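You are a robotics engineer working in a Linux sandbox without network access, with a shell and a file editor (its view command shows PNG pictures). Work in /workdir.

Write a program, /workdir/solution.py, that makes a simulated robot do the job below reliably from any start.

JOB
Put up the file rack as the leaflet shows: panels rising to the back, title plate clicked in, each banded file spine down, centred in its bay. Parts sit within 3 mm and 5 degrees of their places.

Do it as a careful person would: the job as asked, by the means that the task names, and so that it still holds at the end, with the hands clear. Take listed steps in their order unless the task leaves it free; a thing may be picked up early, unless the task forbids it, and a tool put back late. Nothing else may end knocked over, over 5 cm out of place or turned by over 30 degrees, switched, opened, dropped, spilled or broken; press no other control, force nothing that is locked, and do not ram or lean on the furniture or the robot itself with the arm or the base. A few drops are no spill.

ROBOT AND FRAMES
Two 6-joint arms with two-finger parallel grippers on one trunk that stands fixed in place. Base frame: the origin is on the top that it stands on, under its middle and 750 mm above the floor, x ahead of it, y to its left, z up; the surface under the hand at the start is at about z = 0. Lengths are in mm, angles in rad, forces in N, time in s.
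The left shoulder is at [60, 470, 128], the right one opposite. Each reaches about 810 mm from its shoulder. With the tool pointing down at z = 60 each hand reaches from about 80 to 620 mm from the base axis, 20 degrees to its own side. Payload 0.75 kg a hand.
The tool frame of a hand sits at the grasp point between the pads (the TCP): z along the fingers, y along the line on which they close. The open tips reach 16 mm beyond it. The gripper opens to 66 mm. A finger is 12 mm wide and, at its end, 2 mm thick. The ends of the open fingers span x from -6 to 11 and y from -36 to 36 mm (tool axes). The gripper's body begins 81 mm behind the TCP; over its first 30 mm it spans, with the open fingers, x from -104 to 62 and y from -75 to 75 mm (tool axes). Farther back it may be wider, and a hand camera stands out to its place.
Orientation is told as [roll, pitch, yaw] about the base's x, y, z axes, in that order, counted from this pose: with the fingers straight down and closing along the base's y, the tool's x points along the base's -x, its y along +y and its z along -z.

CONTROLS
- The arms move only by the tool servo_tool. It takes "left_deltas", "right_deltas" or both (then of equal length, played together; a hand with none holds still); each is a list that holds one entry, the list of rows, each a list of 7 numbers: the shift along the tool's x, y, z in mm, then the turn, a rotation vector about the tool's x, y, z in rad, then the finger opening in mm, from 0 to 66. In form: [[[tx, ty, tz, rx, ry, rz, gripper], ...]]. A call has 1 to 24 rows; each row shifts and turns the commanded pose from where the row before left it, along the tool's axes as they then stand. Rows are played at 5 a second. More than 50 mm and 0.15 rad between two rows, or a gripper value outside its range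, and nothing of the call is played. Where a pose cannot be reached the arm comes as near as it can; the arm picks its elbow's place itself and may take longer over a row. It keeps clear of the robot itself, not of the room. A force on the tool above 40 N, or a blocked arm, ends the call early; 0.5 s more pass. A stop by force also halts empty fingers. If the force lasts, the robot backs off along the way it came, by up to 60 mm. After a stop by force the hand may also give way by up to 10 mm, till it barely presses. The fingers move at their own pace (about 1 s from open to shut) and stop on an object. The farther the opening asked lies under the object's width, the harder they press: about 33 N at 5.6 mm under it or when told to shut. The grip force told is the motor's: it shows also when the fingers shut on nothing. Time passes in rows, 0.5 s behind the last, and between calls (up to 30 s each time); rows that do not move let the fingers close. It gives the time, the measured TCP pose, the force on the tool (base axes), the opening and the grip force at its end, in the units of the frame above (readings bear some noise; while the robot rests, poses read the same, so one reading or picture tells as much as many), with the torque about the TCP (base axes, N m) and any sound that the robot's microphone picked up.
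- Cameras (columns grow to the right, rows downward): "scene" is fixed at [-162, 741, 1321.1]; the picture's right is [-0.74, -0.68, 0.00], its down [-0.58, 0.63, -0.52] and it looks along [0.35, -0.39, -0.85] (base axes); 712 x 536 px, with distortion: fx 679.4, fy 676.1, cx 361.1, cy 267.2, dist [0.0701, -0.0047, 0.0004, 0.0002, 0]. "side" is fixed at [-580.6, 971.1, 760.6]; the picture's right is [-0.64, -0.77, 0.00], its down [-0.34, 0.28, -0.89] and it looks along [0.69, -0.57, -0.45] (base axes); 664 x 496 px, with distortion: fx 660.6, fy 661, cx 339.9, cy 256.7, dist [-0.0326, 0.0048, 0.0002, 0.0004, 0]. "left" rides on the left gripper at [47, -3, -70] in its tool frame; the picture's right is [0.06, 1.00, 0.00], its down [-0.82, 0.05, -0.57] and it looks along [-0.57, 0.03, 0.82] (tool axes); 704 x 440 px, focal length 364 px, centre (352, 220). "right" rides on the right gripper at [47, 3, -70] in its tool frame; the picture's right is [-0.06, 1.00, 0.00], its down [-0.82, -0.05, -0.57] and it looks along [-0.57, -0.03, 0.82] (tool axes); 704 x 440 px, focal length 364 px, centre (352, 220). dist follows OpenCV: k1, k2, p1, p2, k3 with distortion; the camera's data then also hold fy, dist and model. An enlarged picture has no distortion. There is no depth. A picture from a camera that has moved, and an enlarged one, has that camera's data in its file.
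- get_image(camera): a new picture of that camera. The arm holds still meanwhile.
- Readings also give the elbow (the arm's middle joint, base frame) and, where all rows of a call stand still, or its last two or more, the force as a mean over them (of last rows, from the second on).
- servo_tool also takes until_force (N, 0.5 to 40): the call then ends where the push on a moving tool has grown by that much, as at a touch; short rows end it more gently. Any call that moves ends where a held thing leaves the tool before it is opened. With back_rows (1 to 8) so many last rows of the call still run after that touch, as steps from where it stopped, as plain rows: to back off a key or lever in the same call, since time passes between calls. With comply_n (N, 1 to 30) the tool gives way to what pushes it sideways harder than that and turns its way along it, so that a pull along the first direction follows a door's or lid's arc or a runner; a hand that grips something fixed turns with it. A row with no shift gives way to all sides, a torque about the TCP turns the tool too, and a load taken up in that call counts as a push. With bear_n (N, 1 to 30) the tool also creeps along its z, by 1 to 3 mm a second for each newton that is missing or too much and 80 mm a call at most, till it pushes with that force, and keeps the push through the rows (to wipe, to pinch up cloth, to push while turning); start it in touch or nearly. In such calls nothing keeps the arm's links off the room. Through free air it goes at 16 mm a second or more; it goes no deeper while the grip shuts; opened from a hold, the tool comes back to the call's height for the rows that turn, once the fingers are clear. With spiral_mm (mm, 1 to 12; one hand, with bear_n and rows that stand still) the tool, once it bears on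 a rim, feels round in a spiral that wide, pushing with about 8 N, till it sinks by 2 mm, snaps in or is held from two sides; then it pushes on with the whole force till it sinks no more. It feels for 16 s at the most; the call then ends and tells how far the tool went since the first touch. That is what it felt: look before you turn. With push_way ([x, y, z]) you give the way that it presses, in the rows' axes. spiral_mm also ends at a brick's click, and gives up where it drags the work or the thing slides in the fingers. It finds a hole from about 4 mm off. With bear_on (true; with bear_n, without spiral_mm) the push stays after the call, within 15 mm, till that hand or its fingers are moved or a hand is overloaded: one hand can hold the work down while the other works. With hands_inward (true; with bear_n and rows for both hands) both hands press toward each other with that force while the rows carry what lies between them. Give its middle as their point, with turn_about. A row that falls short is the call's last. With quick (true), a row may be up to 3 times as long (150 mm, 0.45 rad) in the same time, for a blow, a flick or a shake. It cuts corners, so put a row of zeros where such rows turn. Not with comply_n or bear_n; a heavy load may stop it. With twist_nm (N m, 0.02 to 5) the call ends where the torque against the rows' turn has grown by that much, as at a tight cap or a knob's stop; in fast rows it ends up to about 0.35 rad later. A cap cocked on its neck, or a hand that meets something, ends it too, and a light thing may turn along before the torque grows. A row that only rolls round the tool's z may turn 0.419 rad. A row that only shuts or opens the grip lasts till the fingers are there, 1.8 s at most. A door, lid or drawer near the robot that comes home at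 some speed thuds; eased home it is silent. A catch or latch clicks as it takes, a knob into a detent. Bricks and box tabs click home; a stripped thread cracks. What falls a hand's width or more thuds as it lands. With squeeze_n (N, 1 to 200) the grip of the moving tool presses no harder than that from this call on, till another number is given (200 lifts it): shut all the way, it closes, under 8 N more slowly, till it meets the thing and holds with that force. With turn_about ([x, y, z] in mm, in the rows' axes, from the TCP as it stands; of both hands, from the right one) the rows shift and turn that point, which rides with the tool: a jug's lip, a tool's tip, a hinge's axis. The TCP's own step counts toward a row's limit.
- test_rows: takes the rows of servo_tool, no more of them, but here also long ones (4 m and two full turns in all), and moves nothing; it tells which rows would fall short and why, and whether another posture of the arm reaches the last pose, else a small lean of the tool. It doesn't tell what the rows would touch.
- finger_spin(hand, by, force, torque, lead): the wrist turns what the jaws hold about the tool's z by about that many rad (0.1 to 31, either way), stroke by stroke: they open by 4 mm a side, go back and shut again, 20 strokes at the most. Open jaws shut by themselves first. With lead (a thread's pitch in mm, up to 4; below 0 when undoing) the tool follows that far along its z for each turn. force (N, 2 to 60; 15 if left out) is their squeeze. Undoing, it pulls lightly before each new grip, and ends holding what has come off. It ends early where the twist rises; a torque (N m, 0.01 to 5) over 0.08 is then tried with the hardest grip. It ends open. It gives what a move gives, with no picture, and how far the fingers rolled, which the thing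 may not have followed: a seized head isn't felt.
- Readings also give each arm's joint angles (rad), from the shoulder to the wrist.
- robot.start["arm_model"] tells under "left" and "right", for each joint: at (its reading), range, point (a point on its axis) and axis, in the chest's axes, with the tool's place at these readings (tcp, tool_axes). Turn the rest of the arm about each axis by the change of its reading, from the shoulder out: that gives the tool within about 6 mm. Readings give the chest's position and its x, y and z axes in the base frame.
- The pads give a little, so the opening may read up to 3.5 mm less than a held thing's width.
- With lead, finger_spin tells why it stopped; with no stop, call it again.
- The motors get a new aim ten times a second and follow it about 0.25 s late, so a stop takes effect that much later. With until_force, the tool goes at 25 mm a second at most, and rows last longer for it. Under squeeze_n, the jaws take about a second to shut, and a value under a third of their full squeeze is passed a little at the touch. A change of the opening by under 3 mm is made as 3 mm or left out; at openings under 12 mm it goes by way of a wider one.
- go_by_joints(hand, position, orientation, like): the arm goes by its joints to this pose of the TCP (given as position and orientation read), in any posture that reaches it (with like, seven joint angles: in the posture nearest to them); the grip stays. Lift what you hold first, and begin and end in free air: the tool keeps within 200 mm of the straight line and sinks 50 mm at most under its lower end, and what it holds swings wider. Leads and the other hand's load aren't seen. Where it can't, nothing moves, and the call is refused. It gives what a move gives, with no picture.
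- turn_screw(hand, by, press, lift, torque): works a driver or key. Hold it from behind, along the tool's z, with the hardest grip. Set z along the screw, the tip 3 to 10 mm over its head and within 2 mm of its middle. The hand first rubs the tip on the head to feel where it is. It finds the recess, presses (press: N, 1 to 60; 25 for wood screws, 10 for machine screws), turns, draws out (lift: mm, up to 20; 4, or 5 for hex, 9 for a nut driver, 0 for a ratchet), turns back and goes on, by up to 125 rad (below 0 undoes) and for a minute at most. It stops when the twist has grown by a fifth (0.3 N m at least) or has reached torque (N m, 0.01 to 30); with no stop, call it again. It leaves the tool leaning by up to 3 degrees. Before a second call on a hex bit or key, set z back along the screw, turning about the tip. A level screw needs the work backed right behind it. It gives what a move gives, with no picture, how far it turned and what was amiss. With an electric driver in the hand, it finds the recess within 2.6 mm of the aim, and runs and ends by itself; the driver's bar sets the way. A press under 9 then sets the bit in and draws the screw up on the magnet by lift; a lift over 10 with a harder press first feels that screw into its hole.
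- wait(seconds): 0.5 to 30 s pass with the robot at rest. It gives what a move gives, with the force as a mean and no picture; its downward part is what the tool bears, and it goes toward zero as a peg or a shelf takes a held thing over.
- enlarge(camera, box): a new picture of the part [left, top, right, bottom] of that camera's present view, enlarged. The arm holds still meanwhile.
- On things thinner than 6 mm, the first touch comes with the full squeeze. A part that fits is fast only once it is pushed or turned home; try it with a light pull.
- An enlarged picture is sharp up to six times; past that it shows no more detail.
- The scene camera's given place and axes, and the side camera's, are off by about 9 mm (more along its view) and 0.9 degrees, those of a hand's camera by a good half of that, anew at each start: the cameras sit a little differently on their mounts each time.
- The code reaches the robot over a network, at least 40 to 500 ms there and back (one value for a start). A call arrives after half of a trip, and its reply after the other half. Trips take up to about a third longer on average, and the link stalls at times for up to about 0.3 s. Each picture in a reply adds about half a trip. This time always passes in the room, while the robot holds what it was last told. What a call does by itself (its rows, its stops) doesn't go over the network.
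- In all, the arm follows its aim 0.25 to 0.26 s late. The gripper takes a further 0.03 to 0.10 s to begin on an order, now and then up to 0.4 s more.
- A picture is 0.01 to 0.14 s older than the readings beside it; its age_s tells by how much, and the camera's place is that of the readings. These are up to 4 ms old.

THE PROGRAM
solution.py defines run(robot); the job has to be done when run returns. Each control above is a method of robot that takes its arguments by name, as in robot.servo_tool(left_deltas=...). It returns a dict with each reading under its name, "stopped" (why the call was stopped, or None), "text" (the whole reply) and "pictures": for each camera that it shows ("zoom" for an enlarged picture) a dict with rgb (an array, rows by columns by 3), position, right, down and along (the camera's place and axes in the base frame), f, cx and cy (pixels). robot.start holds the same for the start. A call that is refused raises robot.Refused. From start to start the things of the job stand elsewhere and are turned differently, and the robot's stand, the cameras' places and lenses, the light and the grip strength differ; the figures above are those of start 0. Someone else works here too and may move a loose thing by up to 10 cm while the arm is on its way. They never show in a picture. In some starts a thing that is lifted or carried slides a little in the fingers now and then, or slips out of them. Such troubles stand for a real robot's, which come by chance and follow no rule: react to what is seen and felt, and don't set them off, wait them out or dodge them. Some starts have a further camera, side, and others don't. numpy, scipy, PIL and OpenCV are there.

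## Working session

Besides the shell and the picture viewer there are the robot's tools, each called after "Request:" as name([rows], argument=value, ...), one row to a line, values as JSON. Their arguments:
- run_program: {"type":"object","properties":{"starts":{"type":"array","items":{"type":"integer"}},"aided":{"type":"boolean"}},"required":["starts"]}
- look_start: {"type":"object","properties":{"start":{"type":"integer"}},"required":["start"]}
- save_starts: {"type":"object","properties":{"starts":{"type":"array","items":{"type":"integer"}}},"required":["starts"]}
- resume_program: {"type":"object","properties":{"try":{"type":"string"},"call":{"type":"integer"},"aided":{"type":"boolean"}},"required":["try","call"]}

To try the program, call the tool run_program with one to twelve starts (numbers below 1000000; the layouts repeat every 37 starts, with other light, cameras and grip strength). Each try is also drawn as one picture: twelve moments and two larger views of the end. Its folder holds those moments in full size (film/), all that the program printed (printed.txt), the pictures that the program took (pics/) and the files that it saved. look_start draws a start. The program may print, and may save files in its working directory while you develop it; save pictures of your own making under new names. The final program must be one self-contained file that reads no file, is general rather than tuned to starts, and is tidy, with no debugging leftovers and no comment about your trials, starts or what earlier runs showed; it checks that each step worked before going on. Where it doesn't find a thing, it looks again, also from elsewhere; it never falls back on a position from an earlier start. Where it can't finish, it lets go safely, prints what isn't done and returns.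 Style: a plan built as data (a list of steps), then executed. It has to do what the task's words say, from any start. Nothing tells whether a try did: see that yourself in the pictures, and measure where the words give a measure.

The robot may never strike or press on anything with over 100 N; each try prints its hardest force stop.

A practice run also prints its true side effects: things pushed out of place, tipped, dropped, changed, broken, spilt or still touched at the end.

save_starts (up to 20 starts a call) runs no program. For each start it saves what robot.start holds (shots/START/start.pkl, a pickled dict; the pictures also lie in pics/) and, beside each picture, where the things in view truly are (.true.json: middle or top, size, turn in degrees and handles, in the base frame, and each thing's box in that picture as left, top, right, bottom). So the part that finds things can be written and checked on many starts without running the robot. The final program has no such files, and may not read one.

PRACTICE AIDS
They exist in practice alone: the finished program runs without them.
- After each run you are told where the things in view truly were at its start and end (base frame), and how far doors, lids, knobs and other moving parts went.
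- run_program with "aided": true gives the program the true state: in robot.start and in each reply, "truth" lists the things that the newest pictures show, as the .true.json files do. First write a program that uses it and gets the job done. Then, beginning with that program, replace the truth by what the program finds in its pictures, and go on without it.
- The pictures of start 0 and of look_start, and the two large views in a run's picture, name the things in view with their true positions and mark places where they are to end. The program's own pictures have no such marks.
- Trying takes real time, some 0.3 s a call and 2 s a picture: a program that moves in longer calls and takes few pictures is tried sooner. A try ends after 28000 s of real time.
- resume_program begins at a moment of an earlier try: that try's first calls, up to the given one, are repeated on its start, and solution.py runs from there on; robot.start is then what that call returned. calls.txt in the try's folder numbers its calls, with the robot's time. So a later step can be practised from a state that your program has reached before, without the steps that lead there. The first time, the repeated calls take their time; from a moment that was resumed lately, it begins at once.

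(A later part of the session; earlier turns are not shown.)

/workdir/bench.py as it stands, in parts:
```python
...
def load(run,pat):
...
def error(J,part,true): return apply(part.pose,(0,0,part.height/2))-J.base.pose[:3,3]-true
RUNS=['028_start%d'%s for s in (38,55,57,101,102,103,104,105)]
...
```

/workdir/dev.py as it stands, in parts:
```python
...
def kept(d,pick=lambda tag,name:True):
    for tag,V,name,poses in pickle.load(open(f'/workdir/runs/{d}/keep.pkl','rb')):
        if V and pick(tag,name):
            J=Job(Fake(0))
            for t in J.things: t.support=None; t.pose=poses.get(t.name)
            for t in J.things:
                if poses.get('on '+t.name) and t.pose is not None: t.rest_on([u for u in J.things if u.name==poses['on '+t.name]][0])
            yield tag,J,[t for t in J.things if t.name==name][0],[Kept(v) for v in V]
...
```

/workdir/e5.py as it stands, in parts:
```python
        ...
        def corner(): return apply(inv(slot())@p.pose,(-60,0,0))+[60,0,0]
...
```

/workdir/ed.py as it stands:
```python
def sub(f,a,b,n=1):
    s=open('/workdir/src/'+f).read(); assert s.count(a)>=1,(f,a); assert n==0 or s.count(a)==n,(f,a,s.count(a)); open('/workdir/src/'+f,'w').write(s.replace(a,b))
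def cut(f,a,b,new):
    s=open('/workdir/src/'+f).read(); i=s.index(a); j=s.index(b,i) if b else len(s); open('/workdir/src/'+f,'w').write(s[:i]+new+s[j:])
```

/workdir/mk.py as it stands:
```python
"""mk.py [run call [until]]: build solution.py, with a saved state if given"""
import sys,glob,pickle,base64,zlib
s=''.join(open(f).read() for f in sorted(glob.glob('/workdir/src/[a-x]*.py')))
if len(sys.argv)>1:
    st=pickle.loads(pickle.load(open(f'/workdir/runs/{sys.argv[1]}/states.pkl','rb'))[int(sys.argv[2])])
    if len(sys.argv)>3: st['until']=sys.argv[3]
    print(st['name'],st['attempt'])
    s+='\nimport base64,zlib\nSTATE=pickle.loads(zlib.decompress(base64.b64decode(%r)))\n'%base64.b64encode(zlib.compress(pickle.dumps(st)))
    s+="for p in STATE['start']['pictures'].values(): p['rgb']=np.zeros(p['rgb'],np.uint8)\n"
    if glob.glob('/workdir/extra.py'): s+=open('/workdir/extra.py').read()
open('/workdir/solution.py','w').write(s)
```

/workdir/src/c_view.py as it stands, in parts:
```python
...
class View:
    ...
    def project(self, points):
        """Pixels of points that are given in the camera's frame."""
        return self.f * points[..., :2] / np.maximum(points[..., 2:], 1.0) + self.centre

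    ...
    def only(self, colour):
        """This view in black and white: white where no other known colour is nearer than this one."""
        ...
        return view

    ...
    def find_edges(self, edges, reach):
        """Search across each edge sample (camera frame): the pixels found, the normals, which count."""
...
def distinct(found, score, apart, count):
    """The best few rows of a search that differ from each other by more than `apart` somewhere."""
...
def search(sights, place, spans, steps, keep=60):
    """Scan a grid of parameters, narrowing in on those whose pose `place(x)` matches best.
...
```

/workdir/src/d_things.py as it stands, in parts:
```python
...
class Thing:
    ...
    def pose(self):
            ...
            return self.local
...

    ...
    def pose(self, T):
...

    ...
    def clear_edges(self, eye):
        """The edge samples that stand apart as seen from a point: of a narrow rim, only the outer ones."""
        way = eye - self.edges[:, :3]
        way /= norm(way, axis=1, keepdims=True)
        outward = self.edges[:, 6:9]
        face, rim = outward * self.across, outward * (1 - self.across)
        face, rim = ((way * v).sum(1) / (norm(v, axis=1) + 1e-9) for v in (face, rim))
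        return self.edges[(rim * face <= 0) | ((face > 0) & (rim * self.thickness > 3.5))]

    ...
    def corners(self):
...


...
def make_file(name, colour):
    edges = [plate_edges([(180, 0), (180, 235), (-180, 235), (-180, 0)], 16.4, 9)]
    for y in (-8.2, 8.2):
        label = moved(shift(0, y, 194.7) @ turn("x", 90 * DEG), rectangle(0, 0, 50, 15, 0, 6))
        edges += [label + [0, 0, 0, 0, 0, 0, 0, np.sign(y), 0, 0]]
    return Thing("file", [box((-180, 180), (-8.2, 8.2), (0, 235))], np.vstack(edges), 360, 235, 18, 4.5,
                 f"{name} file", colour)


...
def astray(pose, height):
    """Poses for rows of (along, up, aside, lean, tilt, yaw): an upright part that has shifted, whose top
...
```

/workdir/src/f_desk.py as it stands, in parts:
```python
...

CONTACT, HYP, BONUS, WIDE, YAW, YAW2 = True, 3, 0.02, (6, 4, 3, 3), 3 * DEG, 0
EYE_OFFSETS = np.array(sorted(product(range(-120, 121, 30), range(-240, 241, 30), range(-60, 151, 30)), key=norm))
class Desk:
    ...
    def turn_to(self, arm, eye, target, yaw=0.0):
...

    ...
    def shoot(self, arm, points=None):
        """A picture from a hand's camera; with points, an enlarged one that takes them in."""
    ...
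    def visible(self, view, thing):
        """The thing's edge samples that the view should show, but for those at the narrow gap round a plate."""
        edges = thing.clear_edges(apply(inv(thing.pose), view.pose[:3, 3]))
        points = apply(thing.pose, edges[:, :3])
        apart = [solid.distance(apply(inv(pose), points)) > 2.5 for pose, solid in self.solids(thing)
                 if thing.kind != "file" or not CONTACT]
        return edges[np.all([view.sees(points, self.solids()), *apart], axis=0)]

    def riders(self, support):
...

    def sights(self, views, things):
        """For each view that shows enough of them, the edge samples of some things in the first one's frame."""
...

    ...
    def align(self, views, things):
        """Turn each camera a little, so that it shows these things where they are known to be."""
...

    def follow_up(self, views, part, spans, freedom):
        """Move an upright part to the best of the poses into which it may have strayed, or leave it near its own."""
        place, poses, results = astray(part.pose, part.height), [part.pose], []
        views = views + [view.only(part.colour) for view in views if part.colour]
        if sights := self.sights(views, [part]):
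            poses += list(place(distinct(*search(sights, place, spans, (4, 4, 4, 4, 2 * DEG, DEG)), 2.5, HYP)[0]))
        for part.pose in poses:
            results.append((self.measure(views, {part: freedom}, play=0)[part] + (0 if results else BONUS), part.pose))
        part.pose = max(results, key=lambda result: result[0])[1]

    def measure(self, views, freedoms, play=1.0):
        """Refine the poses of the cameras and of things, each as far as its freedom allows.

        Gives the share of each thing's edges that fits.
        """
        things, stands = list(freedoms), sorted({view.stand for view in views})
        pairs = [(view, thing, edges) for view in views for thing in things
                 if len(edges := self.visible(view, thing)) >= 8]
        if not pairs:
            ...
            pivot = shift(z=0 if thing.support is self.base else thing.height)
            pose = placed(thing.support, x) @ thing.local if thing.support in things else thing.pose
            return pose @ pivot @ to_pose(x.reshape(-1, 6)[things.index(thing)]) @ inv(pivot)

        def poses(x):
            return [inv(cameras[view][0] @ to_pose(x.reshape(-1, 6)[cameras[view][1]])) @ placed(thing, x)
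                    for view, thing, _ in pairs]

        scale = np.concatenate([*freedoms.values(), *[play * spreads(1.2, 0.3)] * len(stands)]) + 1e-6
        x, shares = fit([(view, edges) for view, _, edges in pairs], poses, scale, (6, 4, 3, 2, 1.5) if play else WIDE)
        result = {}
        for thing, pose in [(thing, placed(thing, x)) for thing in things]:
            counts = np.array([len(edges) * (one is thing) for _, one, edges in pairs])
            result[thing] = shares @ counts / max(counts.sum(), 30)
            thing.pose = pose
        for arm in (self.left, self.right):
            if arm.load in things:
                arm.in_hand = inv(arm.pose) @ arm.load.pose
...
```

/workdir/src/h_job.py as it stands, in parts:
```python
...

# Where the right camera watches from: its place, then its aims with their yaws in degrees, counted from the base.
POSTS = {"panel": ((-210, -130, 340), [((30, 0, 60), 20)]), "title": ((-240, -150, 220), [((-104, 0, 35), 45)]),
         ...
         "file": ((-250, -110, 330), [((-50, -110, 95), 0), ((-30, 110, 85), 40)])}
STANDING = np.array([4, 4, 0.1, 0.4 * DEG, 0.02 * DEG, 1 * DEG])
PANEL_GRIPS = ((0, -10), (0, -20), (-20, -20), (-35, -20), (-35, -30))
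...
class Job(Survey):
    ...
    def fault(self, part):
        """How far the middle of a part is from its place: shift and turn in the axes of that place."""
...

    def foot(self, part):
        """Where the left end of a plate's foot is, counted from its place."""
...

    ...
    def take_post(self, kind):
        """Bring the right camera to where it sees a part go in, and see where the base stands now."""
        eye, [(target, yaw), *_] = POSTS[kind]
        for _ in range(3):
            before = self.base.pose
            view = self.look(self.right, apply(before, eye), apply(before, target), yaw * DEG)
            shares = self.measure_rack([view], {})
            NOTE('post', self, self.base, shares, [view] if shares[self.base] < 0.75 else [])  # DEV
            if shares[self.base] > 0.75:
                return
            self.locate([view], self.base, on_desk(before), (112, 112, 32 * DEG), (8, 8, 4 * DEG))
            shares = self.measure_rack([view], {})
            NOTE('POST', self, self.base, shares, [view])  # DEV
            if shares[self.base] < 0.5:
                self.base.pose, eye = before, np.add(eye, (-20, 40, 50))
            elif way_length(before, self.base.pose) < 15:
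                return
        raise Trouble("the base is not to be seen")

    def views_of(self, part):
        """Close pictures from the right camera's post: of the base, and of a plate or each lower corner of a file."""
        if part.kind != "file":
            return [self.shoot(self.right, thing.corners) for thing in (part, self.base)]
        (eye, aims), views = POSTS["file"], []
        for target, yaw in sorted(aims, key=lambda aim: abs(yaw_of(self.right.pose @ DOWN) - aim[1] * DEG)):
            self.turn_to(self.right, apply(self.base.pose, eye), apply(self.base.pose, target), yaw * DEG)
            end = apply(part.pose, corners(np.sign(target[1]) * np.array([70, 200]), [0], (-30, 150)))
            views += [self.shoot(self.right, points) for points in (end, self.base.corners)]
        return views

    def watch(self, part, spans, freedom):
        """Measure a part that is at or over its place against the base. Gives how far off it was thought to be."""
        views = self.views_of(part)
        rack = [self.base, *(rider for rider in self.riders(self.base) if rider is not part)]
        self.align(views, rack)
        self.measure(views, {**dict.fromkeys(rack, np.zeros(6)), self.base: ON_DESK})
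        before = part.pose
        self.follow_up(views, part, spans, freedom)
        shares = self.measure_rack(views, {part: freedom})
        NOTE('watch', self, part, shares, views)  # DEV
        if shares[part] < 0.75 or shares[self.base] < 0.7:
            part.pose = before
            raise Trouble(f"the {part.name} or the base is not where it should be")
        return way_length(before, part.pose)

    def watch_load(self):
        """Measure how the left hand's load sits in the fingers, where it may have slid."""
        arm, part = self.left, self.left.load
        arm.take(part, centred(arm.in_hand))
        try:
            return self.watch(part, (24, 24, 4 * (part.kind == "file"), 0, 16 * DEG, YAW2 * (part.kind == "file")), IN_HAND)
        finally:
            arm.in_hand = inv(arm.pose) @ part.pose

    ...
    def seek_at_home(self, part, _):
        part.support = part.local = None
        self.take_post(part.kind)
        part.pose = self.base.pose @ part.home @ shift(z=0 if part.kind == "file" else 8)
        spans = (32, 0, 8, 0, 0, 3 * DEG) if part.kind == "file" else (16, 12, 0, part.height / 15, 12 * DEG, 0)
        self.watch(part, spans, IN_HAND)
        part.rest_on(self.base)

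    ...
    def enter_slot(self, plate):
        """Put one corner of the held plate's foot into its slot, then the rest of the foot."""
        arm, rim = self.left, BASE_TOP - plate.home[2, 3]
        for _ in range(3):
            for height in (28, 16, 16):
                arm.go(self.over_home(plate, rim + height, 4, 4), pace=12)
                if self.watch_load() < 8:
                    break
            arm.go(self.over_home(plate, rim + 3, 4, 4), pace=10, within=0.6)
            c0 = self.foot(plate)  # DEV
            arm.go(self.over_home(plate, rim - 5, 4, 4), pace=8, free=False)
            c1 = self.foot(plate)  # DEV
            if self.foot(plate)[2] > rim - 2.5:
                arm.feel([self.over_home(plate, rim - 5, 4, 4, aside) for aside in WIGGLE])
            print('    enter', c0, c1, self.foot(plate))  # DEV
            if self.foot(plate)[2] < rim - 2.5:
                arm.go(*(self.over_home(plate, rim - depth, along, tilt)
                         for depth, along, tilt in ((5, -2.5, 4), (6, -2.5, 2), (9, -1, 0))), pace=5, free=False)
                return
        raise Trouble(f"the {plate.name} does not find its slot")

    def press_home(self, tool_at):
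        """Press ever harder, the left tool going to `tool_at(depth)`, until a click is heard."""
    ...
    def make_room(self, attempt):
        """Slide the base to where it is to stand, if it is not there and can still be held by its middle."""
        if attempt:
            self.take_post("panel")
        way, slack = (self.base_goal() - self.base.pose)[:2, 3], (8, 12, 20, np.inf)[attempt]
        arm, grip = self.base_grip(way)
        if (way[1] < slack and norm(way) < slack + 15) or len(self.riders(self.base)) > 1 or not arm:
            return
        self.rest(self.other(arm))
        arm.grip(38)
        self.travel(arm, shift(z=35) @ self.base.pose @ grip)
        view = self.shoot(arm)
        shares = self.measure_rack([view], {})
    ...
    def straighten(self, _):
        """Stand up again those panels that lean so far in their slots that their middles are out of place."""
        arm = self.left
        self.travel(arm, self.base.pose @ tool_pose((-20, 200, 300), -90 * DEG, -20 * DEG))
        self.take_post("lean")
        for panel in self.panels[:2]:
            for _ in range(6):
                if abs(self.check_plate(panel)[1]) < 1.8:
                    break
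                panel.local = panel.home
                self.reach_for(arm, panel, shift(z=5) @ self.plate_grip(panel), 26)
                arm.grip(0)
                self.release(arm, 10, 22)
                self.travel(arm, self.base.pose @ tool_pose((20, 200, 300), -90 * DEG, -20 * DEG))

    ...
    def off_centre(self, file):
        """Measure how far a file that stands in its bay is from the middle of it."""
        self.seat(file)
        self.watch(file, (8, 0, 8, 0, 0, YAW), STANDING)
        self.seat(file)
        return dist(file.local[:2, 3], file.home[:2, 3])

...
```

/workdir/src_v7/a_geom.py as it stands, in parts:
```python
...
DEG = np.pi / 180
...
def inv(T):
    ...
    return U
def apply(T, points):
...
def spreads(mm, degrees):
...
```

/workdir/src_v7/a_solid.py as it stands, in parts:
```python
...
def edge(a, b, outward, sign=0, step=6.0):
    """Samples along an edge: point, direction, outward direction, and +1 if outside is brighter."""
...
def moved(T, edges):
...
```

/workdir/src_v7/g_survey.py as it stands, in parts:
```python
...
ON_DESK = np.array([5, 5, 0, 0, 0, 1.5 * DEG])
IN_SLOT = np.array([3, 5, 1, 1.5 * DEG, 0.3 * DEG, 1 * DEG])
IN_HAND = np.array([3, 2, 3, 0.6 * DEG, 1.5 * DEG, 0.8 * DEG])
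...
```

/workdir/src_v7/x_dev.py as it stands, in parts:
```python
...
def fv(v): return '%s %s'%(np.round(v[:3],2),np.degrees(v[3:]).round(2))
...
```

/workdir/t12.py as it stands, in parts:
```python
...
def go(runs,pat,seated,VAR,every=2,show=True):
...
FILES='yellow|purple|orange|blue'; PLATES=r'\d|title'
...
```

```bash
cd /workdir; python - <<'E'
from ed import *
sub('d_things.py','''        edges += [label + [0, 0, 0, 0, 0, 0, 0, np.sign(y), 0, 0]]
''','''        band = [edge((118 + x, y, 5), (118 + x, y, 230), (np.sign(x), 0, 0), 1, 18) for x in (-2.8, 2.8)]
        edges += [np.vstack([label, *band]) + [0, 0, 0, 0, 0, 0, 0, np.sign(y), 0, 0]]
''')
E
cat > t15.py <<'E'
from t12 import *
# shares of the files in survey and hover views, with and without the band
for run in RUNS+['026_start40','026_start100','026_start63','025_start48']:
    row=[]
    for tag,J,part,V in kept(run,lambda tag,name: tag[:5] in('found','hover') and 'file' in name):
        if 'purple' in part.name or 'orange' in part.name: continue
        e=part.edges; P=part.pose; r=[]
        for E in (e[e[:,9]==0],e):
            part.edges=E; part.pose=P; r.append((J.measure(V,{part:IN_SLOT},0.01)[part],apply(part.pose,(0,0,235))))
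        row.append('%s%d %.2f>%.2f %.1f'%(tag[0],len(V),r[0][0],r[1][0],dist(r[0][1],r[1][1])))
    print(run,' | '.join(row),flush=True)
E
cat > t14.py <<'E'
from t12 import *
go(RUNS,FILES,True,{'yaw':{}},show=1.3)
go(RUNS,FILES,False,{'now':{}},1,show=1.5)
E
export OMP_NUM_THREADS=1 OPENBLAS_NUM_THREADS=1; (python t14.py 0 > o0.txt 2>&1 & python t15.py 1 > o1.txt 2>&1; wait); cat o0.txt o1.txt
```

```text
55 yel  [ 1.4  1.1 -0.5] sh 0.96/0.99  [ 0.1  1.3 -0.3] 0.96/1.00 3.8s
102 ora  [ 4.8 -1.1 -3.5] sh 0.91/0.83  [ 2.6 -1.2 -3.4] 0.99/0.75 3.8s
103 pur  [ 0.3 -1.5 -0.5] sh 0.95/0.85  [-0.9 -1.3 -0.3] 0.95/0.93 3.7s
yaw 56 mean [ 0.14  0.09 -0.45] sd [0.6  0.61 0.43] max [2.59 1.33 3.4 ] refused 0
55 yel  [ 1.7  1.7 -4. ] sh 0.95/0.85  [ 0.4  2.3 -0.4] 0.98/0.98 3.9s
57 yel  [ 0.6 -0.9  1.2] sh 0.96/0.95  [-0.6 -0.8  1.8] 0.95/0.99 4.2s
57 blu  [ 1.5 -0.7  1.4] sh 0.94/0.84  [ 2.2 -0.7  1.4] 0.96/0.73 4.5s
101 pur  [ 0.3 -0.7  1. ] sh 0.96/0.90  [-0.6 -0.5  1.5] 0.96/0.92 4.5s
101 blu     [6.6 2.2 1.4] sh 0.66/0.91     [1.6 1.5 0.2] 0.99/0.83 4.7s
102 yel  [ 6.   0.4 -3.7] sh 0.88/0.84  [-1.6 -0.6  2.4] 0.94/0.93 4.6s
102 pur  [ 1.1 -0.3  2.5] sh 0.88/0.79  [-0.7  0.1  2. ] 0.95/0.92 4.8s
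102 ora  [ 6.9 -0.8 -7.8] sh 0.86/0.77     [0.9 0.3 1.5] 0.96/0.86 4.9s
103 pur  [ 0.4 -1.4  1.7] sh 0.97/0.98  [-0.2 -1.2  1.6] 0.95/0.99 4.4s
105 pur  [ 0.9 -0.2  1.2] sh 0.91/0.93  [ 1.3 -0.2  1.8] 0.91/0.98 4.0s
105 ora     [1.1 0.7 1.6] sh 0.88/0.93  [-0.1  1.   2.2] 0.92/0.83 4.1s
105 blu  [ 4.6 -0.8  2.9] sh 0.90/0.87  [ 2.  -1.   0.6] 0.93/0.80 4.2s
105 blu  [ 1.1 -1.1  3.3] sh 0.81/0.88  [ 2.3 -0.8  1.2] 0.92/0.78 4.0s
now 54 mean [ 0.19 -0.08  0.86] sd [0.84 0.82 0.66] max [2.31 2.26 2.36] refused 1
028_start38 f5 0.71>0.67 0.1 | h1 1.00>1.00 0.0 | h1 0.93>0.93 0.0 | h1 0.64>0.62 0.1 | h1 0.98>0.98 0.0
028_start55 f5 0.74>0.68 0.0 | h1 1.00>1.00 0.0 | h1 0.96>0.96 0.0 | h1 1.00>1.00 0.0 | h1 0.95>0.95 0.0
028_start57 f5 0.81>0.74 0.0 | h1 0.93>0.93 0.0 | h1 0.93>0.93 0.0 | h1 0.93>0.93 0.0 | h1 1.00>1.00 0.0 | h1 0.93>0.93 0.0
028_start101 f5 0.71>0.68 0.0 | h1 0.96>0.96 0.0 | h1 1.00>1.00 0.0 | h1 0.71>0.57 0.3 | h1 0.98>0.98 0.0
028_start102 f5 0.76>0.70 0.1 | h1 0.96>0.96 0.0 | h1 0.93>0.93 0.0 | h1 0.85>0.85 0.0 | h1 0.95>0.95 0.0
028_start103 f5 0.80>0.74 0.0 | h1 0.85>0.85 0.0 | h1 0.93>0.93 0.0 | h1 1.00>1.00 0.0 | h1 0.98>0.98 0.0
028_start104 f5 0.67>0.64 0.0
028_start105 f5 0.79>0.75 0.0 | h1 0.93>0.93 0.0 | h1 0.96>0.96 0.0 | h1 0.96>0.68 1.3 | h1 0.96>0.96 0.0
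026_start40 f5 0.81>0.77 0.0 | h1 0.89>0.89 0.0 | h1 0.96>0.96 0.0 | h1 0.83>0.83 0.0 | h1 0.98>0.98 0.0
026_start100 f5 0.83>0.80 0.1 | h1 0.98>0.98 0.0 | h1 0.98>0.98 0.0 | h1 0.52>0.52 0.0 | h1 0.91>0.91 0.0
026_start63 f5 0.64>0.61 0.1
025_start48 f5 0.76>0.73 0.0 | h1 0.77>0.77 0.0 | h1 0.86>0.86 0.0 | h1 0.96>0.96 0.0 | h1 1.00>1.00 0.0
```

```bash
cd /workdir; python - <<'E'
from ed import *
sub('d_things.py','''as seen from a point: of a narrow rim, only the outer ones."""''','''as seen from a point: of a narrow rim only the outer ones,
        and no stripes or slots at a grazing angle."""''')
sub('d_things.py','''        return self.edges[(rim * face <= 0) | ((face > 0) & (rim * self.thickness > 3.5))]''','''        grazed = (self.edges[:, 9] != 0) & (abs(way @ self.across) < 0.35)
        return self.edges[((rim * face <= 0) | ((face > 0) & (rim * self.thickness > 3.5))) & ~grazed]''')
sub('f_desk.py','*[play * spreads(1.2, 0.3)]','*[play * PLAY * spreads(1.2, 0.3)]')
sub('f_desk.py','CONTACT, HYP,','PLAY = 1\nCONTACT, HYP,')
E
cat > t14.py <<'E'
from t12 import *
if sys.argv[1]=='0':
    go(RUNS,FILES,True,{'now':{},'play':{'PLAY':2.5}},show=1.3)
else:
    go(RUNS,FILES,False,{'now':{},'play':{'PLAY':2.5}},1,show=1.5)
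E
export OMP_NUM_THREADS=1 OPENBLAS_NUM_THREADS=1; (timeout 560 python t14.py 0 > o0.txt 2>&1 & timeout 560 python t14.py 1 > o1.txt 2>&1; wait); cat o0.txt o1.txt
```

```text
55 yel  [ 1.4  1.1 -0.5] sh 0.96/0.99  [ 0.1  1.3 -0.3] 0.96/1.00 3.9s |  [ 0.1  1.3 -0.3] 0.95/1.00 3.8s
102 ora  [ 4.8 -1.1 -3.5] sh 0.91/0.83  [ 2.6 -1.2 -3.4] 0.99/0.75 4.2s |  [ 2.  -1.1 -3.4] 0.99/0.76 4.3s
103 yel  [ 0.6 -1.6 -0.5] sh 0.97/0.99  [ 0.2 -1.3 -0.3] 0.97/0.98 3.9s |  [ 0.2 -1.3 -0.4] 0.97/0.96 3.8s
103 pur  [ 0.3 -1.5 -0.5] sh 0.95/0.85  [-0.9 -1.3 -0.3] 0.95/0.93 3.9s |  [-0.8 -1.3 -0.3] 0.95/0.94 3.8s
now 56 mean [ 0.14  0.09 -0.45] sd [0.6  0.61 0.43] max [2.59 1.33 3.4 ] refused 0
play 56 mean [ 0.23  0.1  -0.44] sd [0.55 0.6  0.44] max [1.99 1.34 3.39] refused 0
55 yel  [ 1.7  1.7 -4. ] sh 0.95/0.85  [ 0.4  2.3 -0.4] 0.98/0.98 3.9s |  [ 0.6  2.2 -0.6] 0.98/0.98 4.0s
55 pur  [ 1.8 -0.   2.4] sh 0.91/0.97  [-0.5  0.   1.2] 0.98/0.93 4.0s |  [-0.4  0.   1.5] 0.97/0.93 4.0s
57 yel  [ 0.6 -0.9  1.2] sh 0.96/0.95  [-0.6 -0.8  1.8] 0.95/0.99 3.5s |  [-0.4 -0.7  1.7] 0.95/0.99 3.8s
57 blu  [ 1.5 -0.7  1.4] sh 0.94/0.84  [ 2.2 -0.7  1.4] 0.96/0.73 4.2s |  [ 2.5 -0.7  0.9] 0.95/0.74 4.1s
101 pur  [ 0.3 -0.7  1. ] sh 0.96/0.90  [-0.6 -0.5  1.5] 0.96/0.92 4.1s |  [-0.4 -0.7  1.6] 0.96/0.91 4.0s
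101 blu     [6.6 2.2 1.4] sh 0.66/0.91     [1.6 1.5 0.2] 0.99/0.83 4.0s |     [1.2 1.9 0.7] 0.99/0.83 4.2s
102 yel  [ 6.   0.4 -3.7] sh 0.88/0.84  [-1.6 -0.6  2.4] 0.94/0.93 4.0s |  [ 0.8  1.7 -0.4] 1.00/0.93 4.2s
102 pur  [ 1.1 -0.3  2.5] sh 0.88/0.79  [-0.7  0.1  2. ] 0.95/0.92 4.6s |  [-0.3 -0.   1.9] 0.95/0.92 4.6s
102 ora  [ 6.9 -0.8 -7.8] sh 0.86/0.77     [0.9 0.3 1.5] 0.96/0.86 4.6s |     [1.  0.2 1.5] 0.95/0.87 4.5s
102 blu  [ 6.1 -0.6  1.4] sh 0.88/0.87  [ 0.5 -1.2  1.1] 0.98/0.84 4.2s |  [ 0.9 -1.2  1.5] 0.97/0.84 4.5s
103 pur  [ 0.4 -1.4  1.7] sh 0.97/0.98  [-0.2 -1.2  1.6] 0.95/0.99 4.3s |  [-0.  -1.2  1.5] 0.97/0.99 4.4s
105 pur  [ 0.9 -0.2  1.2] sh 0.91/0.93  [ 1.3 -0.2  1.8] 0.91/0.98 4.5s |  [ 0.6 -0.2  1.7] 0.89/0.98 4.4s
105 ora     [1.1 0.7 1.6] sh 0.88/0.93  [-0.1  1.   2.2] 0.92/0.83 4.3s |     [0.  0.8 1.9] 0.90/0.83 4.4s
105 blu  [ 4.6 -0.8  2.9] sh 0.90/0.87  [ 2.  -1.   0.6] 0.93/0.80 4.7s |  [ 1.6 -0.9  0.7] 0.93/0.79 4.4s
105 blu  [ 1.1 -1.1  3.3] sh 0.81/0.88  [ 2.3 -0.8  1.2] 0.92/0.78 4.4s |  [ 2.1 -0.3  1.9] 0.91/0.84 4.6s
now 54 mean [ 0.19 -0.08  0.86] sd [0.84 0.82 0.66] max [2.31 2.26 2.36] refused 1
play 54 mean [ 0.41 -0.02  0.79] sd [0.72 0.82 0.72] max [2.53 2.16 1.93] refused 1
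```

```bash
cd /workdir; cat > t1.py <<'E'
from t12 import *
import collections
for run,pat,key in (('028_start57','blue','1.5 -0.7  1.4'),('028_start105','blue','4.6 -0.8  2.9')):
    J,part,V,true,e0,l=[c for c in load(run,pat) if key in c[-1]][0]
    got=[]; dev.NOTE=lambda t,J,p,s,v: (got.append(p.pose),print(error(J,p,true),s[p],fv(J.fault(p))))
    with suppress(Trouble): J.watch(part,(8,8,4,0,2*DEG,0),IN_HAND)
    part.pose=got[0]
    for v in V:
        e=J.visible(v,part); here=moved(inv(v.pose)@part.pose,e); f,n,g=v.find_edges(here,3*v.f/np.median(here[:,2]))
        r=((f-v.project(here[:,:3]))*n).sum(1)*here[:,2]/v.f; G=collections.defaultdict(list)
        for ei,ri in zip(e,r): G[tuple(int(x) for x in np.sign(ei[6:10])),bool(ei[0]>0)].append(round(float(ri),1))
        for k in G: print('  ',k,G[k])
        print()
E
python t1.py
```

```text
[ 2.12 -0.65  1.38] 0.7549668874172185 [14.94  0.06 40.91] [ 1.   -0.2   0.55]
   ((-1, -1, 0, 0), False) [-0.0, 0.0, -0.1, 0.0, -0.0, 0.0, -0.0, -0.0, -0.0, 0.0, -0.0, 0.0, 0.0, -0.0, -0.0, -0.0, -0.0]
   ((0, 1, -1, 0), False) [0.1, 0.0, -0.0, 0.0, -0.0, -0.0, -0.0, -0.0, -0.1, -0.1, -1.6]

   ((1, 1, 0, 0), True) [-1.2]
   ((-1, -1, 0, 0), False) [-0.0, 0.0, 0.1, 0.1, 0.0, -0.0, 0.0, 0.0, -0.0, 0.0]
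   ((0, 1, -1, 0), False) [0.1, 0.0, 0.0, 0.0, 0.0, -0.0, -0.0, -0.0, -0.0, -0.1, -1.8]
   ((0, 1, -1, 0), True) [-0.6, -0.6, -0.6, -0.6, -1.0, -0.5, -1.0, -0.9, -1.0, -0.9, -1.1, -1.1]
   ((-1, 1, 0, 1), True) [3.4, -1.8, -1.7, -1.3]
   ((1, 1, 0, 1), True) [-0.3, -0.0, -0.0]

   ((1, 1, 0, 0), True) [-0.0, 0.0, 0.0, -0.0, -0.0, 0.0, 0.1, -0.0, -0.0, 0.0, -0.0, -0.0, -0.1, 0.0, 0.0, -0.0, 0.0, 0.0]
   ((0, 1, -1, 0), True) [0.4, 0.5, 0.4, 0.3, 0.1, -0.0, 0.1, 0.0, -0.0, 0.5, -0.1, -0.1]
   ((-1, 1, 0, 1), True) [-2.8, 1.8, -0.7, -0.6, -0.7, -0.6, -0.7, -0.7, -0.7]
   ((1, 1, 0, 1), True) [0.7, 0.7, 0.7, 0.6, 0.6, 0.6, 0.6, 0.6, 0.6]

   ((1, 1, 0, 0), True) [-0.0, 0.0, 0.0, 0.1, 0.1, 0.0, 0.1]
   ((0, 1, -1, 0), False) [1.3, 1.3, 1.4, 1.2, 1.2, 1.2, 1.2, 1.2, 1.1, -2.3]
   ((0, 1, -1, 0), True) [0.4, 0.5, 0.4, 0.5, 0.2, -0.2, 0.1, 0.0, -0.0, 0.8, -0.1, -0.1]
   ((-1, 1, 0, 1), True) [-1.0, -0.9, -0.7, -0.6]
   ((1, 1, 0, 1), True) [0.7, 0.7, 0.7, 0.8]

[ 2.02 -1.03  0.53] 0.7986111111111112 [17.05  1.93 32.06] [1.45 0.28 0.57]
   ((-1, 1, 0, 0), False) [-0.1, -0.0, -0.1, -0.0, 0.0, 0.0, -0.0, -0.0, 0.0, 0.0, -0.0, 0.0, 0.1, 0.1, 0.0, 0.1, 0.1, -0.2, -0.2]
   ((0, 1, -1, 0), False) [0.0, 0.0, -0.0, 0.0, 0.0, 0.0, -0.0, -0.0, 0.0, -0.0]

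   ((-1, 1, 0, 0), False) [-0.0, -0.0, 0.1, 0.0, -0.0, 0.0, 0.0, 0.0, -0.3, -0.2]
   ((0, 1, -1, 0), False) [0.0, -0.0, -0.1, -0.1, -0.0, -0.0, -0.1, -0.1, -0.1, -0.2]
   ((0, 1, -1, 0), True) [-1.1, -1.1, -1.2, -1.1, -1.1, -1.0, -1.1, -1.1, -1.5, -1.2]
   ((-1, 1, 0, 1), True) [-1.5, -1.4, -1.2]
   ((1, 1, 0, 1), True) [0.0, 0.1]

   ((1, 1, 0, 0), True) [0.0, 0.0, -0.0, 0.2, 0.0, 0.0, -0.0, -0.0, 0.0, -0.0, 0.1, 0.0, 0.0]
   ((0, 1, -1, 0), True) [0.0, -0.0, -0.1, -0.0, 0.0, 0.2, 0.1, 0.0, -0.3, 0.1, -0.3, -0.4]
   ((-1, 1, 0, 1), True) [-0.5, -0.4, -0.3, -0.3, -0.3, -0.3, -0.3, -0.4, -0.3]
   ((1, 1, 0, 1), True) [0.9, 0.9, 0.9, 0.8, 0.8, 0.8, 0.8, 0.8, 0.8]

   ((1, 1, 0, 0), True) [0.3, 0.3, 0.3]
   ((0, 1, -1, 0), False) [0.4, 0.4, 0.3, 0.4, 0.4, 0.4, 0.5, 0.5]
   ((0, 1, -1, 0), True) [0.0, -0.1, -0.1, -0.0, 0.1, 0.3, 0.2, 0.2, -0.2, 0.2, -0.2, -0.3]
   ((-1, 1, 0, 1), True) [-0.4, -0.3, -0.2, -0.0, -0.0]
   ((1, 1, 0, 1), True) [1.1, 1.2, 1.2, 1.3, 1.3]
```

```bash
cd /workdir; python - <<'E'
from ed import *
sub('d_things.py','edge((118 + x, y, 5), (118 + x, y, 230)','edge((118.4 + x, y, 5), (118.4 + x, y, 230)')
sub('f_desk.py','PLAY = 1\nCONTACT, HYP, BONUS, WIDE, YAW, YAW2 = True, 3, 0.02, (6, 4, 3, 3), 3 * DEG, 0\n','')
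sub('f_desk.py','play * PLAY * ','play * ')
sub('f_desk.py','if play else WIDE)','if play else (6, 4, 3, 3))')
sub('f_desk.py','2.5, HYP)','2.5, 3)')
sub('f_desk.py','else BONUS)','else 0.02)')
sub('f_desk.py',' or not CONTACT]',']')
sub('h_job.py','YAW2 * (part.kind == "file"))','0)')
sub('h_job.py','0, 0, YAW)','0, 0, 3 * DEG)')
sub('h_job.py','if shares[part] < 0.75 or shares[self.base] < 0.7:','if shares[part] < (0.66 if part.kind == "file" else 0.75) or shares[self.base] < 0.7:')
E
cat > t13.py <<'E'
from t12 import *
import collections
G=collections.defaultdict(list)
for run in RUNS:
  for k,(J,part,V,true,e0,l) in enumerate([c for c in load(run,r'\d') if 'lean' in c[-1]]):
    if not re.search(r' t0',l) or V[0].pose[0,3]>J.base.pose[0,3]-100: continue
    rack=[J.base,*(r for r in J.riders(J.base) if r is not part)]; part.support,part.local=J.base,part.home
    J.align(V,rack); J.measure(V,{**dict.fromkeys(rack,np.zeros(6)),J.base:ON_DESK})
    for v in V:
      for t in (part,J.base):
        e=J.visible(v,t)
        if len(e)<4: continue
        here=moved(inv(v.pose)@t.pose,e); f,n,g=v.find_edges(here,2*v.f/np.median(here[:,2]))
        r=((f-v.project(here[:,:3]))*n).sum(1)*here[:,2]/v.f
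        for ei,ri,gi in zip(e,r,g):
            if gi: G[t.kind,tuple(int(x) for x in np.sign(ei[6:10].round(3)))].append(ri)
for k in sorted(G): print(k,len(G[k]),np.percentile(G[k],[10,25,50,75,90]))
E
python t13.py
```

```text
('base', (-1, 0, -1, 0)) 497 [-0.46 -0.31 -0.12 -0.01  0.16]
('base', (-1, 0, 0, 1)) 1524 [-0.3  -0.16 -0.07  0.01  0.11]
('base', (-1, 0, 1, 0)) 681 [-0.97 -0.52 -0.11  0.01  0.14]
('base', (0, -1, -1, 0)) 598 [-0.94 -0.31 -0.02  0.16  0.51]
('base', (0, -1, 0, 1)) 258 [-0.46 -0.21 -0.01  0.15  0.83]
('base', (0, -1, 1, 0)) 123 [-0.69 -0.49 -0.32 -0.04  0.51]
('base', (0, 1, 0, 1)) 299 [-0.08 -0.01  0.16  0.56  0.85]
('base', (0, 1, 1, 0)) 648 [-0.13 -0.05  0.01  0.09  0.21]
('base', (1, 0, 0, 1)) 1699 [-0.44 -0.27 -0.14 -0.03  0.09]
('base', (1, 0, 1, 0)) 200 [-0.95 -0.05  0.04  0.13  0.5 ]
('panel', (-1, -1, 0, 0)) 594 [-1.09 -0.78 -0.34 -0.02  0.29]
('panel', (-1, -1, 1, 0)) 107 [-0.64 -0.22  0.07  0.31  0.69]
('panel', (-1, 1, 1, 0)) 108 [-0.37 -0.06  0.37  0.69  1.03]
('panel', (0, -1, 1, 0)) 548 [-0.2   0.03  0.28  0.57  0.8 ]
('panel', (0, 1, 1, 0)) 699 [-0.17  0.04  0.45  0.9   1.1 ]
('panel', (1, -1, 1, 0)) 153 [-0.31  0.    0.27  0.43  0.91]
('panel', (1, 1, 0, 0)) 636 [-0.52 -0.06  0.2   0.47  0.75]
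('panel', (1, 1, 1, 0)) 271 [-0.36 -0.01  0.29  0.58  1.06]
```

```bash
cd /workdir; python - <<'E'
from ed import *
cut('f_desk.py','    def follow_up','    def measure(self','''    def follow_up(self, views, part, spans, freedom):
        """Move an upright part to the best of the poses into which it may have strayed, if that fits better."""
        place, poses, shares = astray(part.pose, part.height), [part.pose], []
        views = views + [view.only(part.colour) for view in views if part.colour]
        if sights := self.sights(views, [part]):
            poses += list(place(distinct(*search(sights, place, spans, (4, 4, 4, 4, 2 * DEG, DEG)), 2.5, 3)[0]))
        for pose in poses:
            part.pose = pose
            shares.append(self.measure(views, {part: freedom}, play=0)[part] - 0.02 * bool(shares))
        part.pose = poses[np.argmax(shares)]

''')
E
cat > t14.py <<'E'
from t12 import *
if sys.argv[1]=='0':
    go(RUNS,PLATES,False,{'now':{}},1,show=2)
    go(RUNS,PLATES,True,{'now':{}},1,show=2)
    go(RUNS,FILES,True,{'now':{}},show=1.3)
else:
    go(RUNS,FILES,False,{'now':{}},1,show=2)
E
export OMP_NUM_THREADS=1 OPENBLAS_NUM_THREADS=1; (timeout 560 python t14.py 0 > o0.txt 2>&1 & timeout 560 python t14.py 1 > o1.txt 2>&1; wait); cat o0.txt o1.txt
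```

```text
55 150  [-0.1 -1.5  1.8] sh 0.90/0.95  [-1.2 -1.7  2.6] 0.91/0.95 1.0s
57 tit  [ 0.8  2.  -0.4] sh 0.95/1.00  [ 1.1  2.2 -0.5] 0.97/1.00 1.1s
101 170  [ 0.6 -0.1 -0.5] sh 0.91/0.88  [-1.  -0.2  2. ] 0.91/0.88 0.7s
101 150  [-0.8 -1.   2.4] sh 0.93/0.87  [-1.  -1.5  2.9] 0.93/0.92 0.8s
102 150     [0.5 0.1 1.5] sh 0.98/0.96  [ 4.6  4.1 -2.9] 0.99/0.93 0.7s
102 130     [0.4 0.6 1.4] sh 0.97/0.96  [ 4.6  4.9 -3.7] 0.97/0.93 0.9s
102 tit     [1.6 0.8 0. ] sh 0.94/1.00  [ 2.   1.  -0.4] 0.94/0.99 1.1s
103 tit  [ 0.2  3.8 -1.3] sh 0.80/1.00  [-0.2  3.2 -0.9] 0.82/1.00 1.0s
103 tit  [ 0.6  4.5 -2. ] sh 0.82/1.00  [ 0.   3.5 -1.4] 0.81/1.00 1.0s
105 170  [ 3.8  3.7 -2.1] sh 0.97/0.88  [ 3.1  3.6 -1.8] 0.97/0.84 0.7s
105 170  [ 4.3  2.6 -1.9] sh 0.98/0.94  [ 2.1  0.5 -0.7] 0.98/0.92 0.7s
105 150  [-0.4 -0.9  1.9] sh 0.92/0.95  [-0.7 -1.2  2.3] 0.92/0.95 0.8s
105 130  [ 0.  -0.2  2.2] sh 0.93/0.94  [-0.2 -0.4  2.3] 0.93/0.94 0.9s
now 51 mean [0.57 0.54 0.41] sd [1.17 1.39 1.26] max [4.64 4.89 3.65] refused 0
55 150  [ 0.  -1.7  1.8] sh 0.93/0.99  [-0.5 -2.1  2.6] 0.92/1.00 0.7s
55 170     [1.2 1.1 1.2] sh 0.96/1.00  [ 0.9  2.  -0.3] 0.98/1.00 1.2s
101 130  [-0.5 -0.7  1.8] sh 0.94/1.00  [-1.1 -0.6  2.9] 1.00/1.00 0.7s
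101 tit  [-0.1  1.1 -0.2] sh 0.96/0.99  [ 0.9 -0.6 -3.3] 0.86/0.84 0.9s
102 170  [-5.6 -6.  -6.6] sh 0.99/0.46  [-3.8 -4.3 -7.6] 0.99/0.58 0.5s
103 tit  [-0.1  3.  -0.6] sh 0.89/1.00  [-0.1  2.7 -0.5] 0.87/1.00 1.0s
103 170  [-0.5 -2.2  0.1] sh 1.00/0.99  [-0.6 -2.1  0.2] 1.00/0.99 1.7s
105 170  [ 9.1 10.9 -9.1] sh 0.96/0.37  [ 6.4  9.9 -7.7] 0.96/0.51 0.7s
now 62 mean [0.22 0.12 0.18] sd [1.04 1.65 1.72] max [6.45 9.93 7.7 ] refused 2
102 ora  [ 4.8 -1.1 -3.5] sh 0.91/0.83  [ 2.6 -1.2 -3.5] 0.99/0.72 6.9s
103 pur  [ 0.3 -1.5 -0.5] sh 0.95/0.85  [-0.5 -1.4 -0.5] 0.95/0.93 5.4s
now 56 mean [ 0.3   0.04 -0.54] sd [0.54 0.59 0.4 ] max [2.56 1.43 3.5 ] refused 1
55 yel  [ 1.7  1.7 -4. ] sh 0.95/0.85  [ 1.   2.  -0.6] 0.96/0.99 5.3s
102 pur  [ 1.1 -0.3  2.5] sh 0.88/0.79  [-1.1 -0.2  2.2] 0.96/0.91 6.1s
102 ora  [ 6.9 -0.8 -7.8] sh 0.86/0.77  [ 4.3 -0.  -6.3] 0.98/0.70 6.4s
105 ora     [1.1 0.7 1.6] sh 0.88/0.93     [0.1 0.9 2.1] 0.92/0.83 5.7s
105 blu  [ 1.1 -1.1  3.3] sh 0.81/0.88  [ 1.6 -0.4  2.1] 0.91/0.82 5.1s
105 blu  [ 4.3 -0.4  3.5] sh 0.84/0.86  [ 3.2 -3.  -3. ] 0.90/0.79 6.0s
now 54 mean [ 0.44 -0.27  0.32] sd [0.98 0.84 1.27] max [4.31 2.99 6.34] refused 1
```

```bash
cd /workdir; python - <<'E'
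from ed import *
cut('f_desk.py','        for pose in poses:\n            part.pose = pose\n','    def measure(self','''        for k, pose in enumerate(poses):
            part.pose = pose
            shares.append(self.measure(views, {part: freedom}, play=0)[part] - 0.02 * bool(k))
            poses[k] = part.pose
        part.pose = poses[np.argmax(shares)]

''')
cut('h_job.py','# Where the right camera watches','STANDING =','''# Where the right camera watches from: its place and its aim, counted from the base, and its yaw in degrees.
POSTS = {"panel": [((-210, -130, 340), (30, 0, 60), 20), ((20, -250, 370), (40, 0, 80), 80)],
         "title": [((-240, -150, 220), (-104, 0, 35), 45)],
         "file": [((-250, -110, 330), (-50, -110, 95), 0), ((-250, -110, 330), (-30, 110, 85), 40)]}
''')
sub('h_job.py','eye, [(target, yaw), *_] = POSTS[kind]','eye, target, yaw = POSTS[kind][0]')
cut('h_job.py','    def views_of','    def watch(self','''    def views_of(self, part):
        """Close pictures from each of the right camera's posts: of the base, and of a plate or a file's corner."""
        views = []
        for eye, target, yaw in POSTS[part.kind][::-1]:
            self.turn_to(self.right, apply(self.base.pose, eye), apply(self.base.pose, target), yaw * DEG)
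            end = apply(part.pose, corners(np.sign(target[1]) * np.array([70, 200]), [0], (-30, 150)))
            views += [self.shoot(self.right, end if part.kind == "file" else part.corners),
                      self.shoot(self.right, self.base.corners)]
        return views

''')
sub('h_job.py','''(9, -1, 0))), pace=5, free=False)
                return
''','''(9, -1, 0))), pace=5, free=False)
                print('    level', self.foot(plate))  # DEV
                if self.foot(plate)[2] < rim - 5 and abs(self.foot(plate)[1]) < 5:
                    return
''')
sub('h_job.py','        self.take_post("lean")\n','        self.take_post("panel")\n')
E
cat dry.py dryall.sh
```

```text
from dev import *
import dev,sys,io,contextlib
dev.NOTE=lambda *a:0
SLIDE=float(os.environ.get('SLIDE',0)); MOVE=eval(os.environ.get('MOVE','None')); WHEN='put in the 170 mm panel'
class Dry(Job):
    def __init__(s,n,seed=0):
        rb=Sim(n); Job.__init__(s,rb); s.T=T=truth(n); r=np.random.default_rng(n+1000*seed)
        for a in (s.left,s.right): a.offset=r.normal(size=6)*np.array([.7,.25,.3,2,1,2.5])*DEG
        s.log=[]; s.slid=[]; s.move=MOVE
    def shoot(s,*a): return None
    def locate(s,*a): return 1
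    def measure(s,V,F,*a): return dict.fromkeys(F,1)
    def watch(s,part,*a):
        s.views_of(part)
        if part is s.left.load and part.kind=='panel' and SLIDE and part not in s.slid:
            s.slid.append(part); a=s.left; g=inv(a.in_hand)[:3,3]; a.in_hand=a.in_hand@shift(*g)@shift(z=-10)@turn('y',SLIDE*DEG)@shift(*-g)
            part.pose=a.pose@a.in_hand; return 20
        return 0
    def take_post(s,k):
        if s.now==WHEN and s.move is not None: s.base.pose=shift(*s.move)@s.base.pose; s.move=None
        Job.take_post(s,k)
    def plate_grip(s,p):
        g=Job.plate_grip(s,p)
        if p.height==170: s.grip=(int(g[0,3]),round(np.degrees(np.arcsin(g[0,2]))))
        return g
    def visible(s,*a): return []
    def spot_base(s,a): s.look(s.left,(210,240,390),(320,200,0)); return tpose(s.T,'slotted')
    def get_bearings(s,a):
        s.rest(s.right); near=s.spot_base(0)
        for arm in (s.left,s.right):
            for eye,yaw in STANDS[arm.side][:6]: s.look(arm,apply(near,eye),apply(near,(0,0,28)),yaw*DEG)
            s.rest(arm)
        s.base.pose=s.first_place=near
    def find_files(s,a):
        P=[tpose(s.T,f.name.split()[0],8) for f in s.files]
        s.stand.pose=m=blend(P[0],P[3],.5)@shift(z=-8)
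        for f,p in zip(s.files,P): f.pose=p; f.stored=f.local
        for y in (110,-110): s.look(s.right,apply(m,(-330,y,390)),apply(m,(-130,0,170)),yaw_of(m))
    def find_panels(s,a):
        s.holder.pose=tpose(s.T,'low ')@shift(-30,-88)
        for p,n in zip(s.panels,('tallest','tall ','medium','low ','lowest')): p.pose=tpose(s.T,n,5); p.stored=p.local
        s.look(s.left,apply(s.holder.pose,(-125,120,390)),apply(s.holder.pose,(5,60,95)))
    def plan(s,arm,poses,*fr):
        t=time.process_time(); p=Job.plan(s,arm,poses,*fr); t=time.process_time()-t
        if p is None or t>8: s.log.append('%s:%s%s%d'%(s.now,arm.side[0],'x' if p is None else '+',t))
        return p
def grip(arm,opening,**k):
    arm.opening=opening; arm.send([arm.aim]*2)
    if opening==0: arm.gap=arm.expect
Arm.grip=grip; Arm.expect=32
g0=Job.grasp
def grasp(s,arm,part,*a): arm.expect=part.thickness; g0(s,arm,part,*a); arm.expect=32
Job.grasp=grasp
if __name__=='__main__':
  for n in (STARTS[int(sys.argv[2])::2] if sys.argv[1]=='half' else map(int,sys.argv[1:])):
    J=Dry(n); t=time.process_time(); res='ok'
    for J.now,step in make_plan(J):
        if os.environ.get('STOP','#') in J.now: break
        for k in range(3):
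            try:
                with contextlib.redirect_stdout(io.StringIO()): step(k)
                break
            except Trouble as e: J.log.append(J.now+' '+str(e))
        else: res='FAIL'; break
    print(n,res,J.log,getattr(J,'grip',0),'cpu %d rows %d'%(time.process_time()-t,J.robot.rows),flush=True)
export OMP_NUM_THREADS=1 OPENBLAS_NUM_THREADS=1
python dry.py half 0 > o0.txt 2>&1 &
python dry.py half 1 > o1.txt 2>&1
wait; sort -n o0.txt o1.txt | grep -v 'ok \[\]' | cut -c1-260; cat o0.txt o1.txt | grep -c ' ok '
```

```bash
cd /workdir; sed -i 's/def measure(s,V,F,\*a): return/def measure(s,V,F,*a,**k): return/' dry.py; export OMP_NUM_THREADS=1 OPENBLAS_NUM_THREADS=1; (timeout 500 python dry.py 0 11 > o0.txt 2>&1 & timeout 500 python dry.py 20 26 > o1.txt 2>&1; wait); cat o0.txt o1.txt; python mk.py
```

```text
Traceback (most recent call last):
  File "/workdir/dry.py", line 61, in <module>
    with contextlib.redirect_stdout(io.StringIO()): step(k)
                                                    ~~~~^^^
  File "src", line 1139, in find_part
  File "src", line 945, in follow_up
  File "src", line 918, in sights
  File "src", line 186, in moved
TypeError: list indices must be integers or slices, not tuple
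Traceback (most recent call last):
  File "/workdir/dry.py", line 61, in <module>
    with contextlib.redirect_stdout(io.StringIO()): step(k)
                                                    ~~~~^^^
  File "src", line 1139, in find_part
  File "src", line 945, in follow_up
  File "src", line 918, in sights
  File "src", line 186, in moved
TypeError: list indices must be integers or slices, not tuple
```

```bash
cd /workdir; sed -i 's/    def locate(s,\*a): return 1/    def locate(s,*a): return 1\n    def follow_up(s,*a): return 1\n    def align(s,*a): return 1\n    def colour(s,V,f): return f.colour/' dry.py; export OMP_NUM_THREADS=1 OPENBLAS_NUM_THREADS=1; (timeout 500 python dry.py 0 11 > o0.txt 2>&1 & timeout 500 python dry.py 20 26 > o1.txt 2>&1; wait); cat o0.txt o1.txt; python mk.py
```

```text
0 ok ['fetch the yellow file:rx4', 'fetch the yellow file:rx4', 'fetch the yellow file:rx2', 'fetch the yellow file:rx3', 'fetch the yellow file:rx4'] (0, 10) cpu 93 rows 3230
11 ok ['fetch the yellow file:rx4', 'fetch the yellow file:rx2', 'fetch the yellow file:rx1', 'fetch the yellow file:rx2', 'fetch the yellow file:rx2'] (-20, 20) cpu 63 rows 3194
20 ok [] (0, 10) cpu 94 rows 3302
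26 ok [] (-20, 20) cpu 55 rows 3197
```

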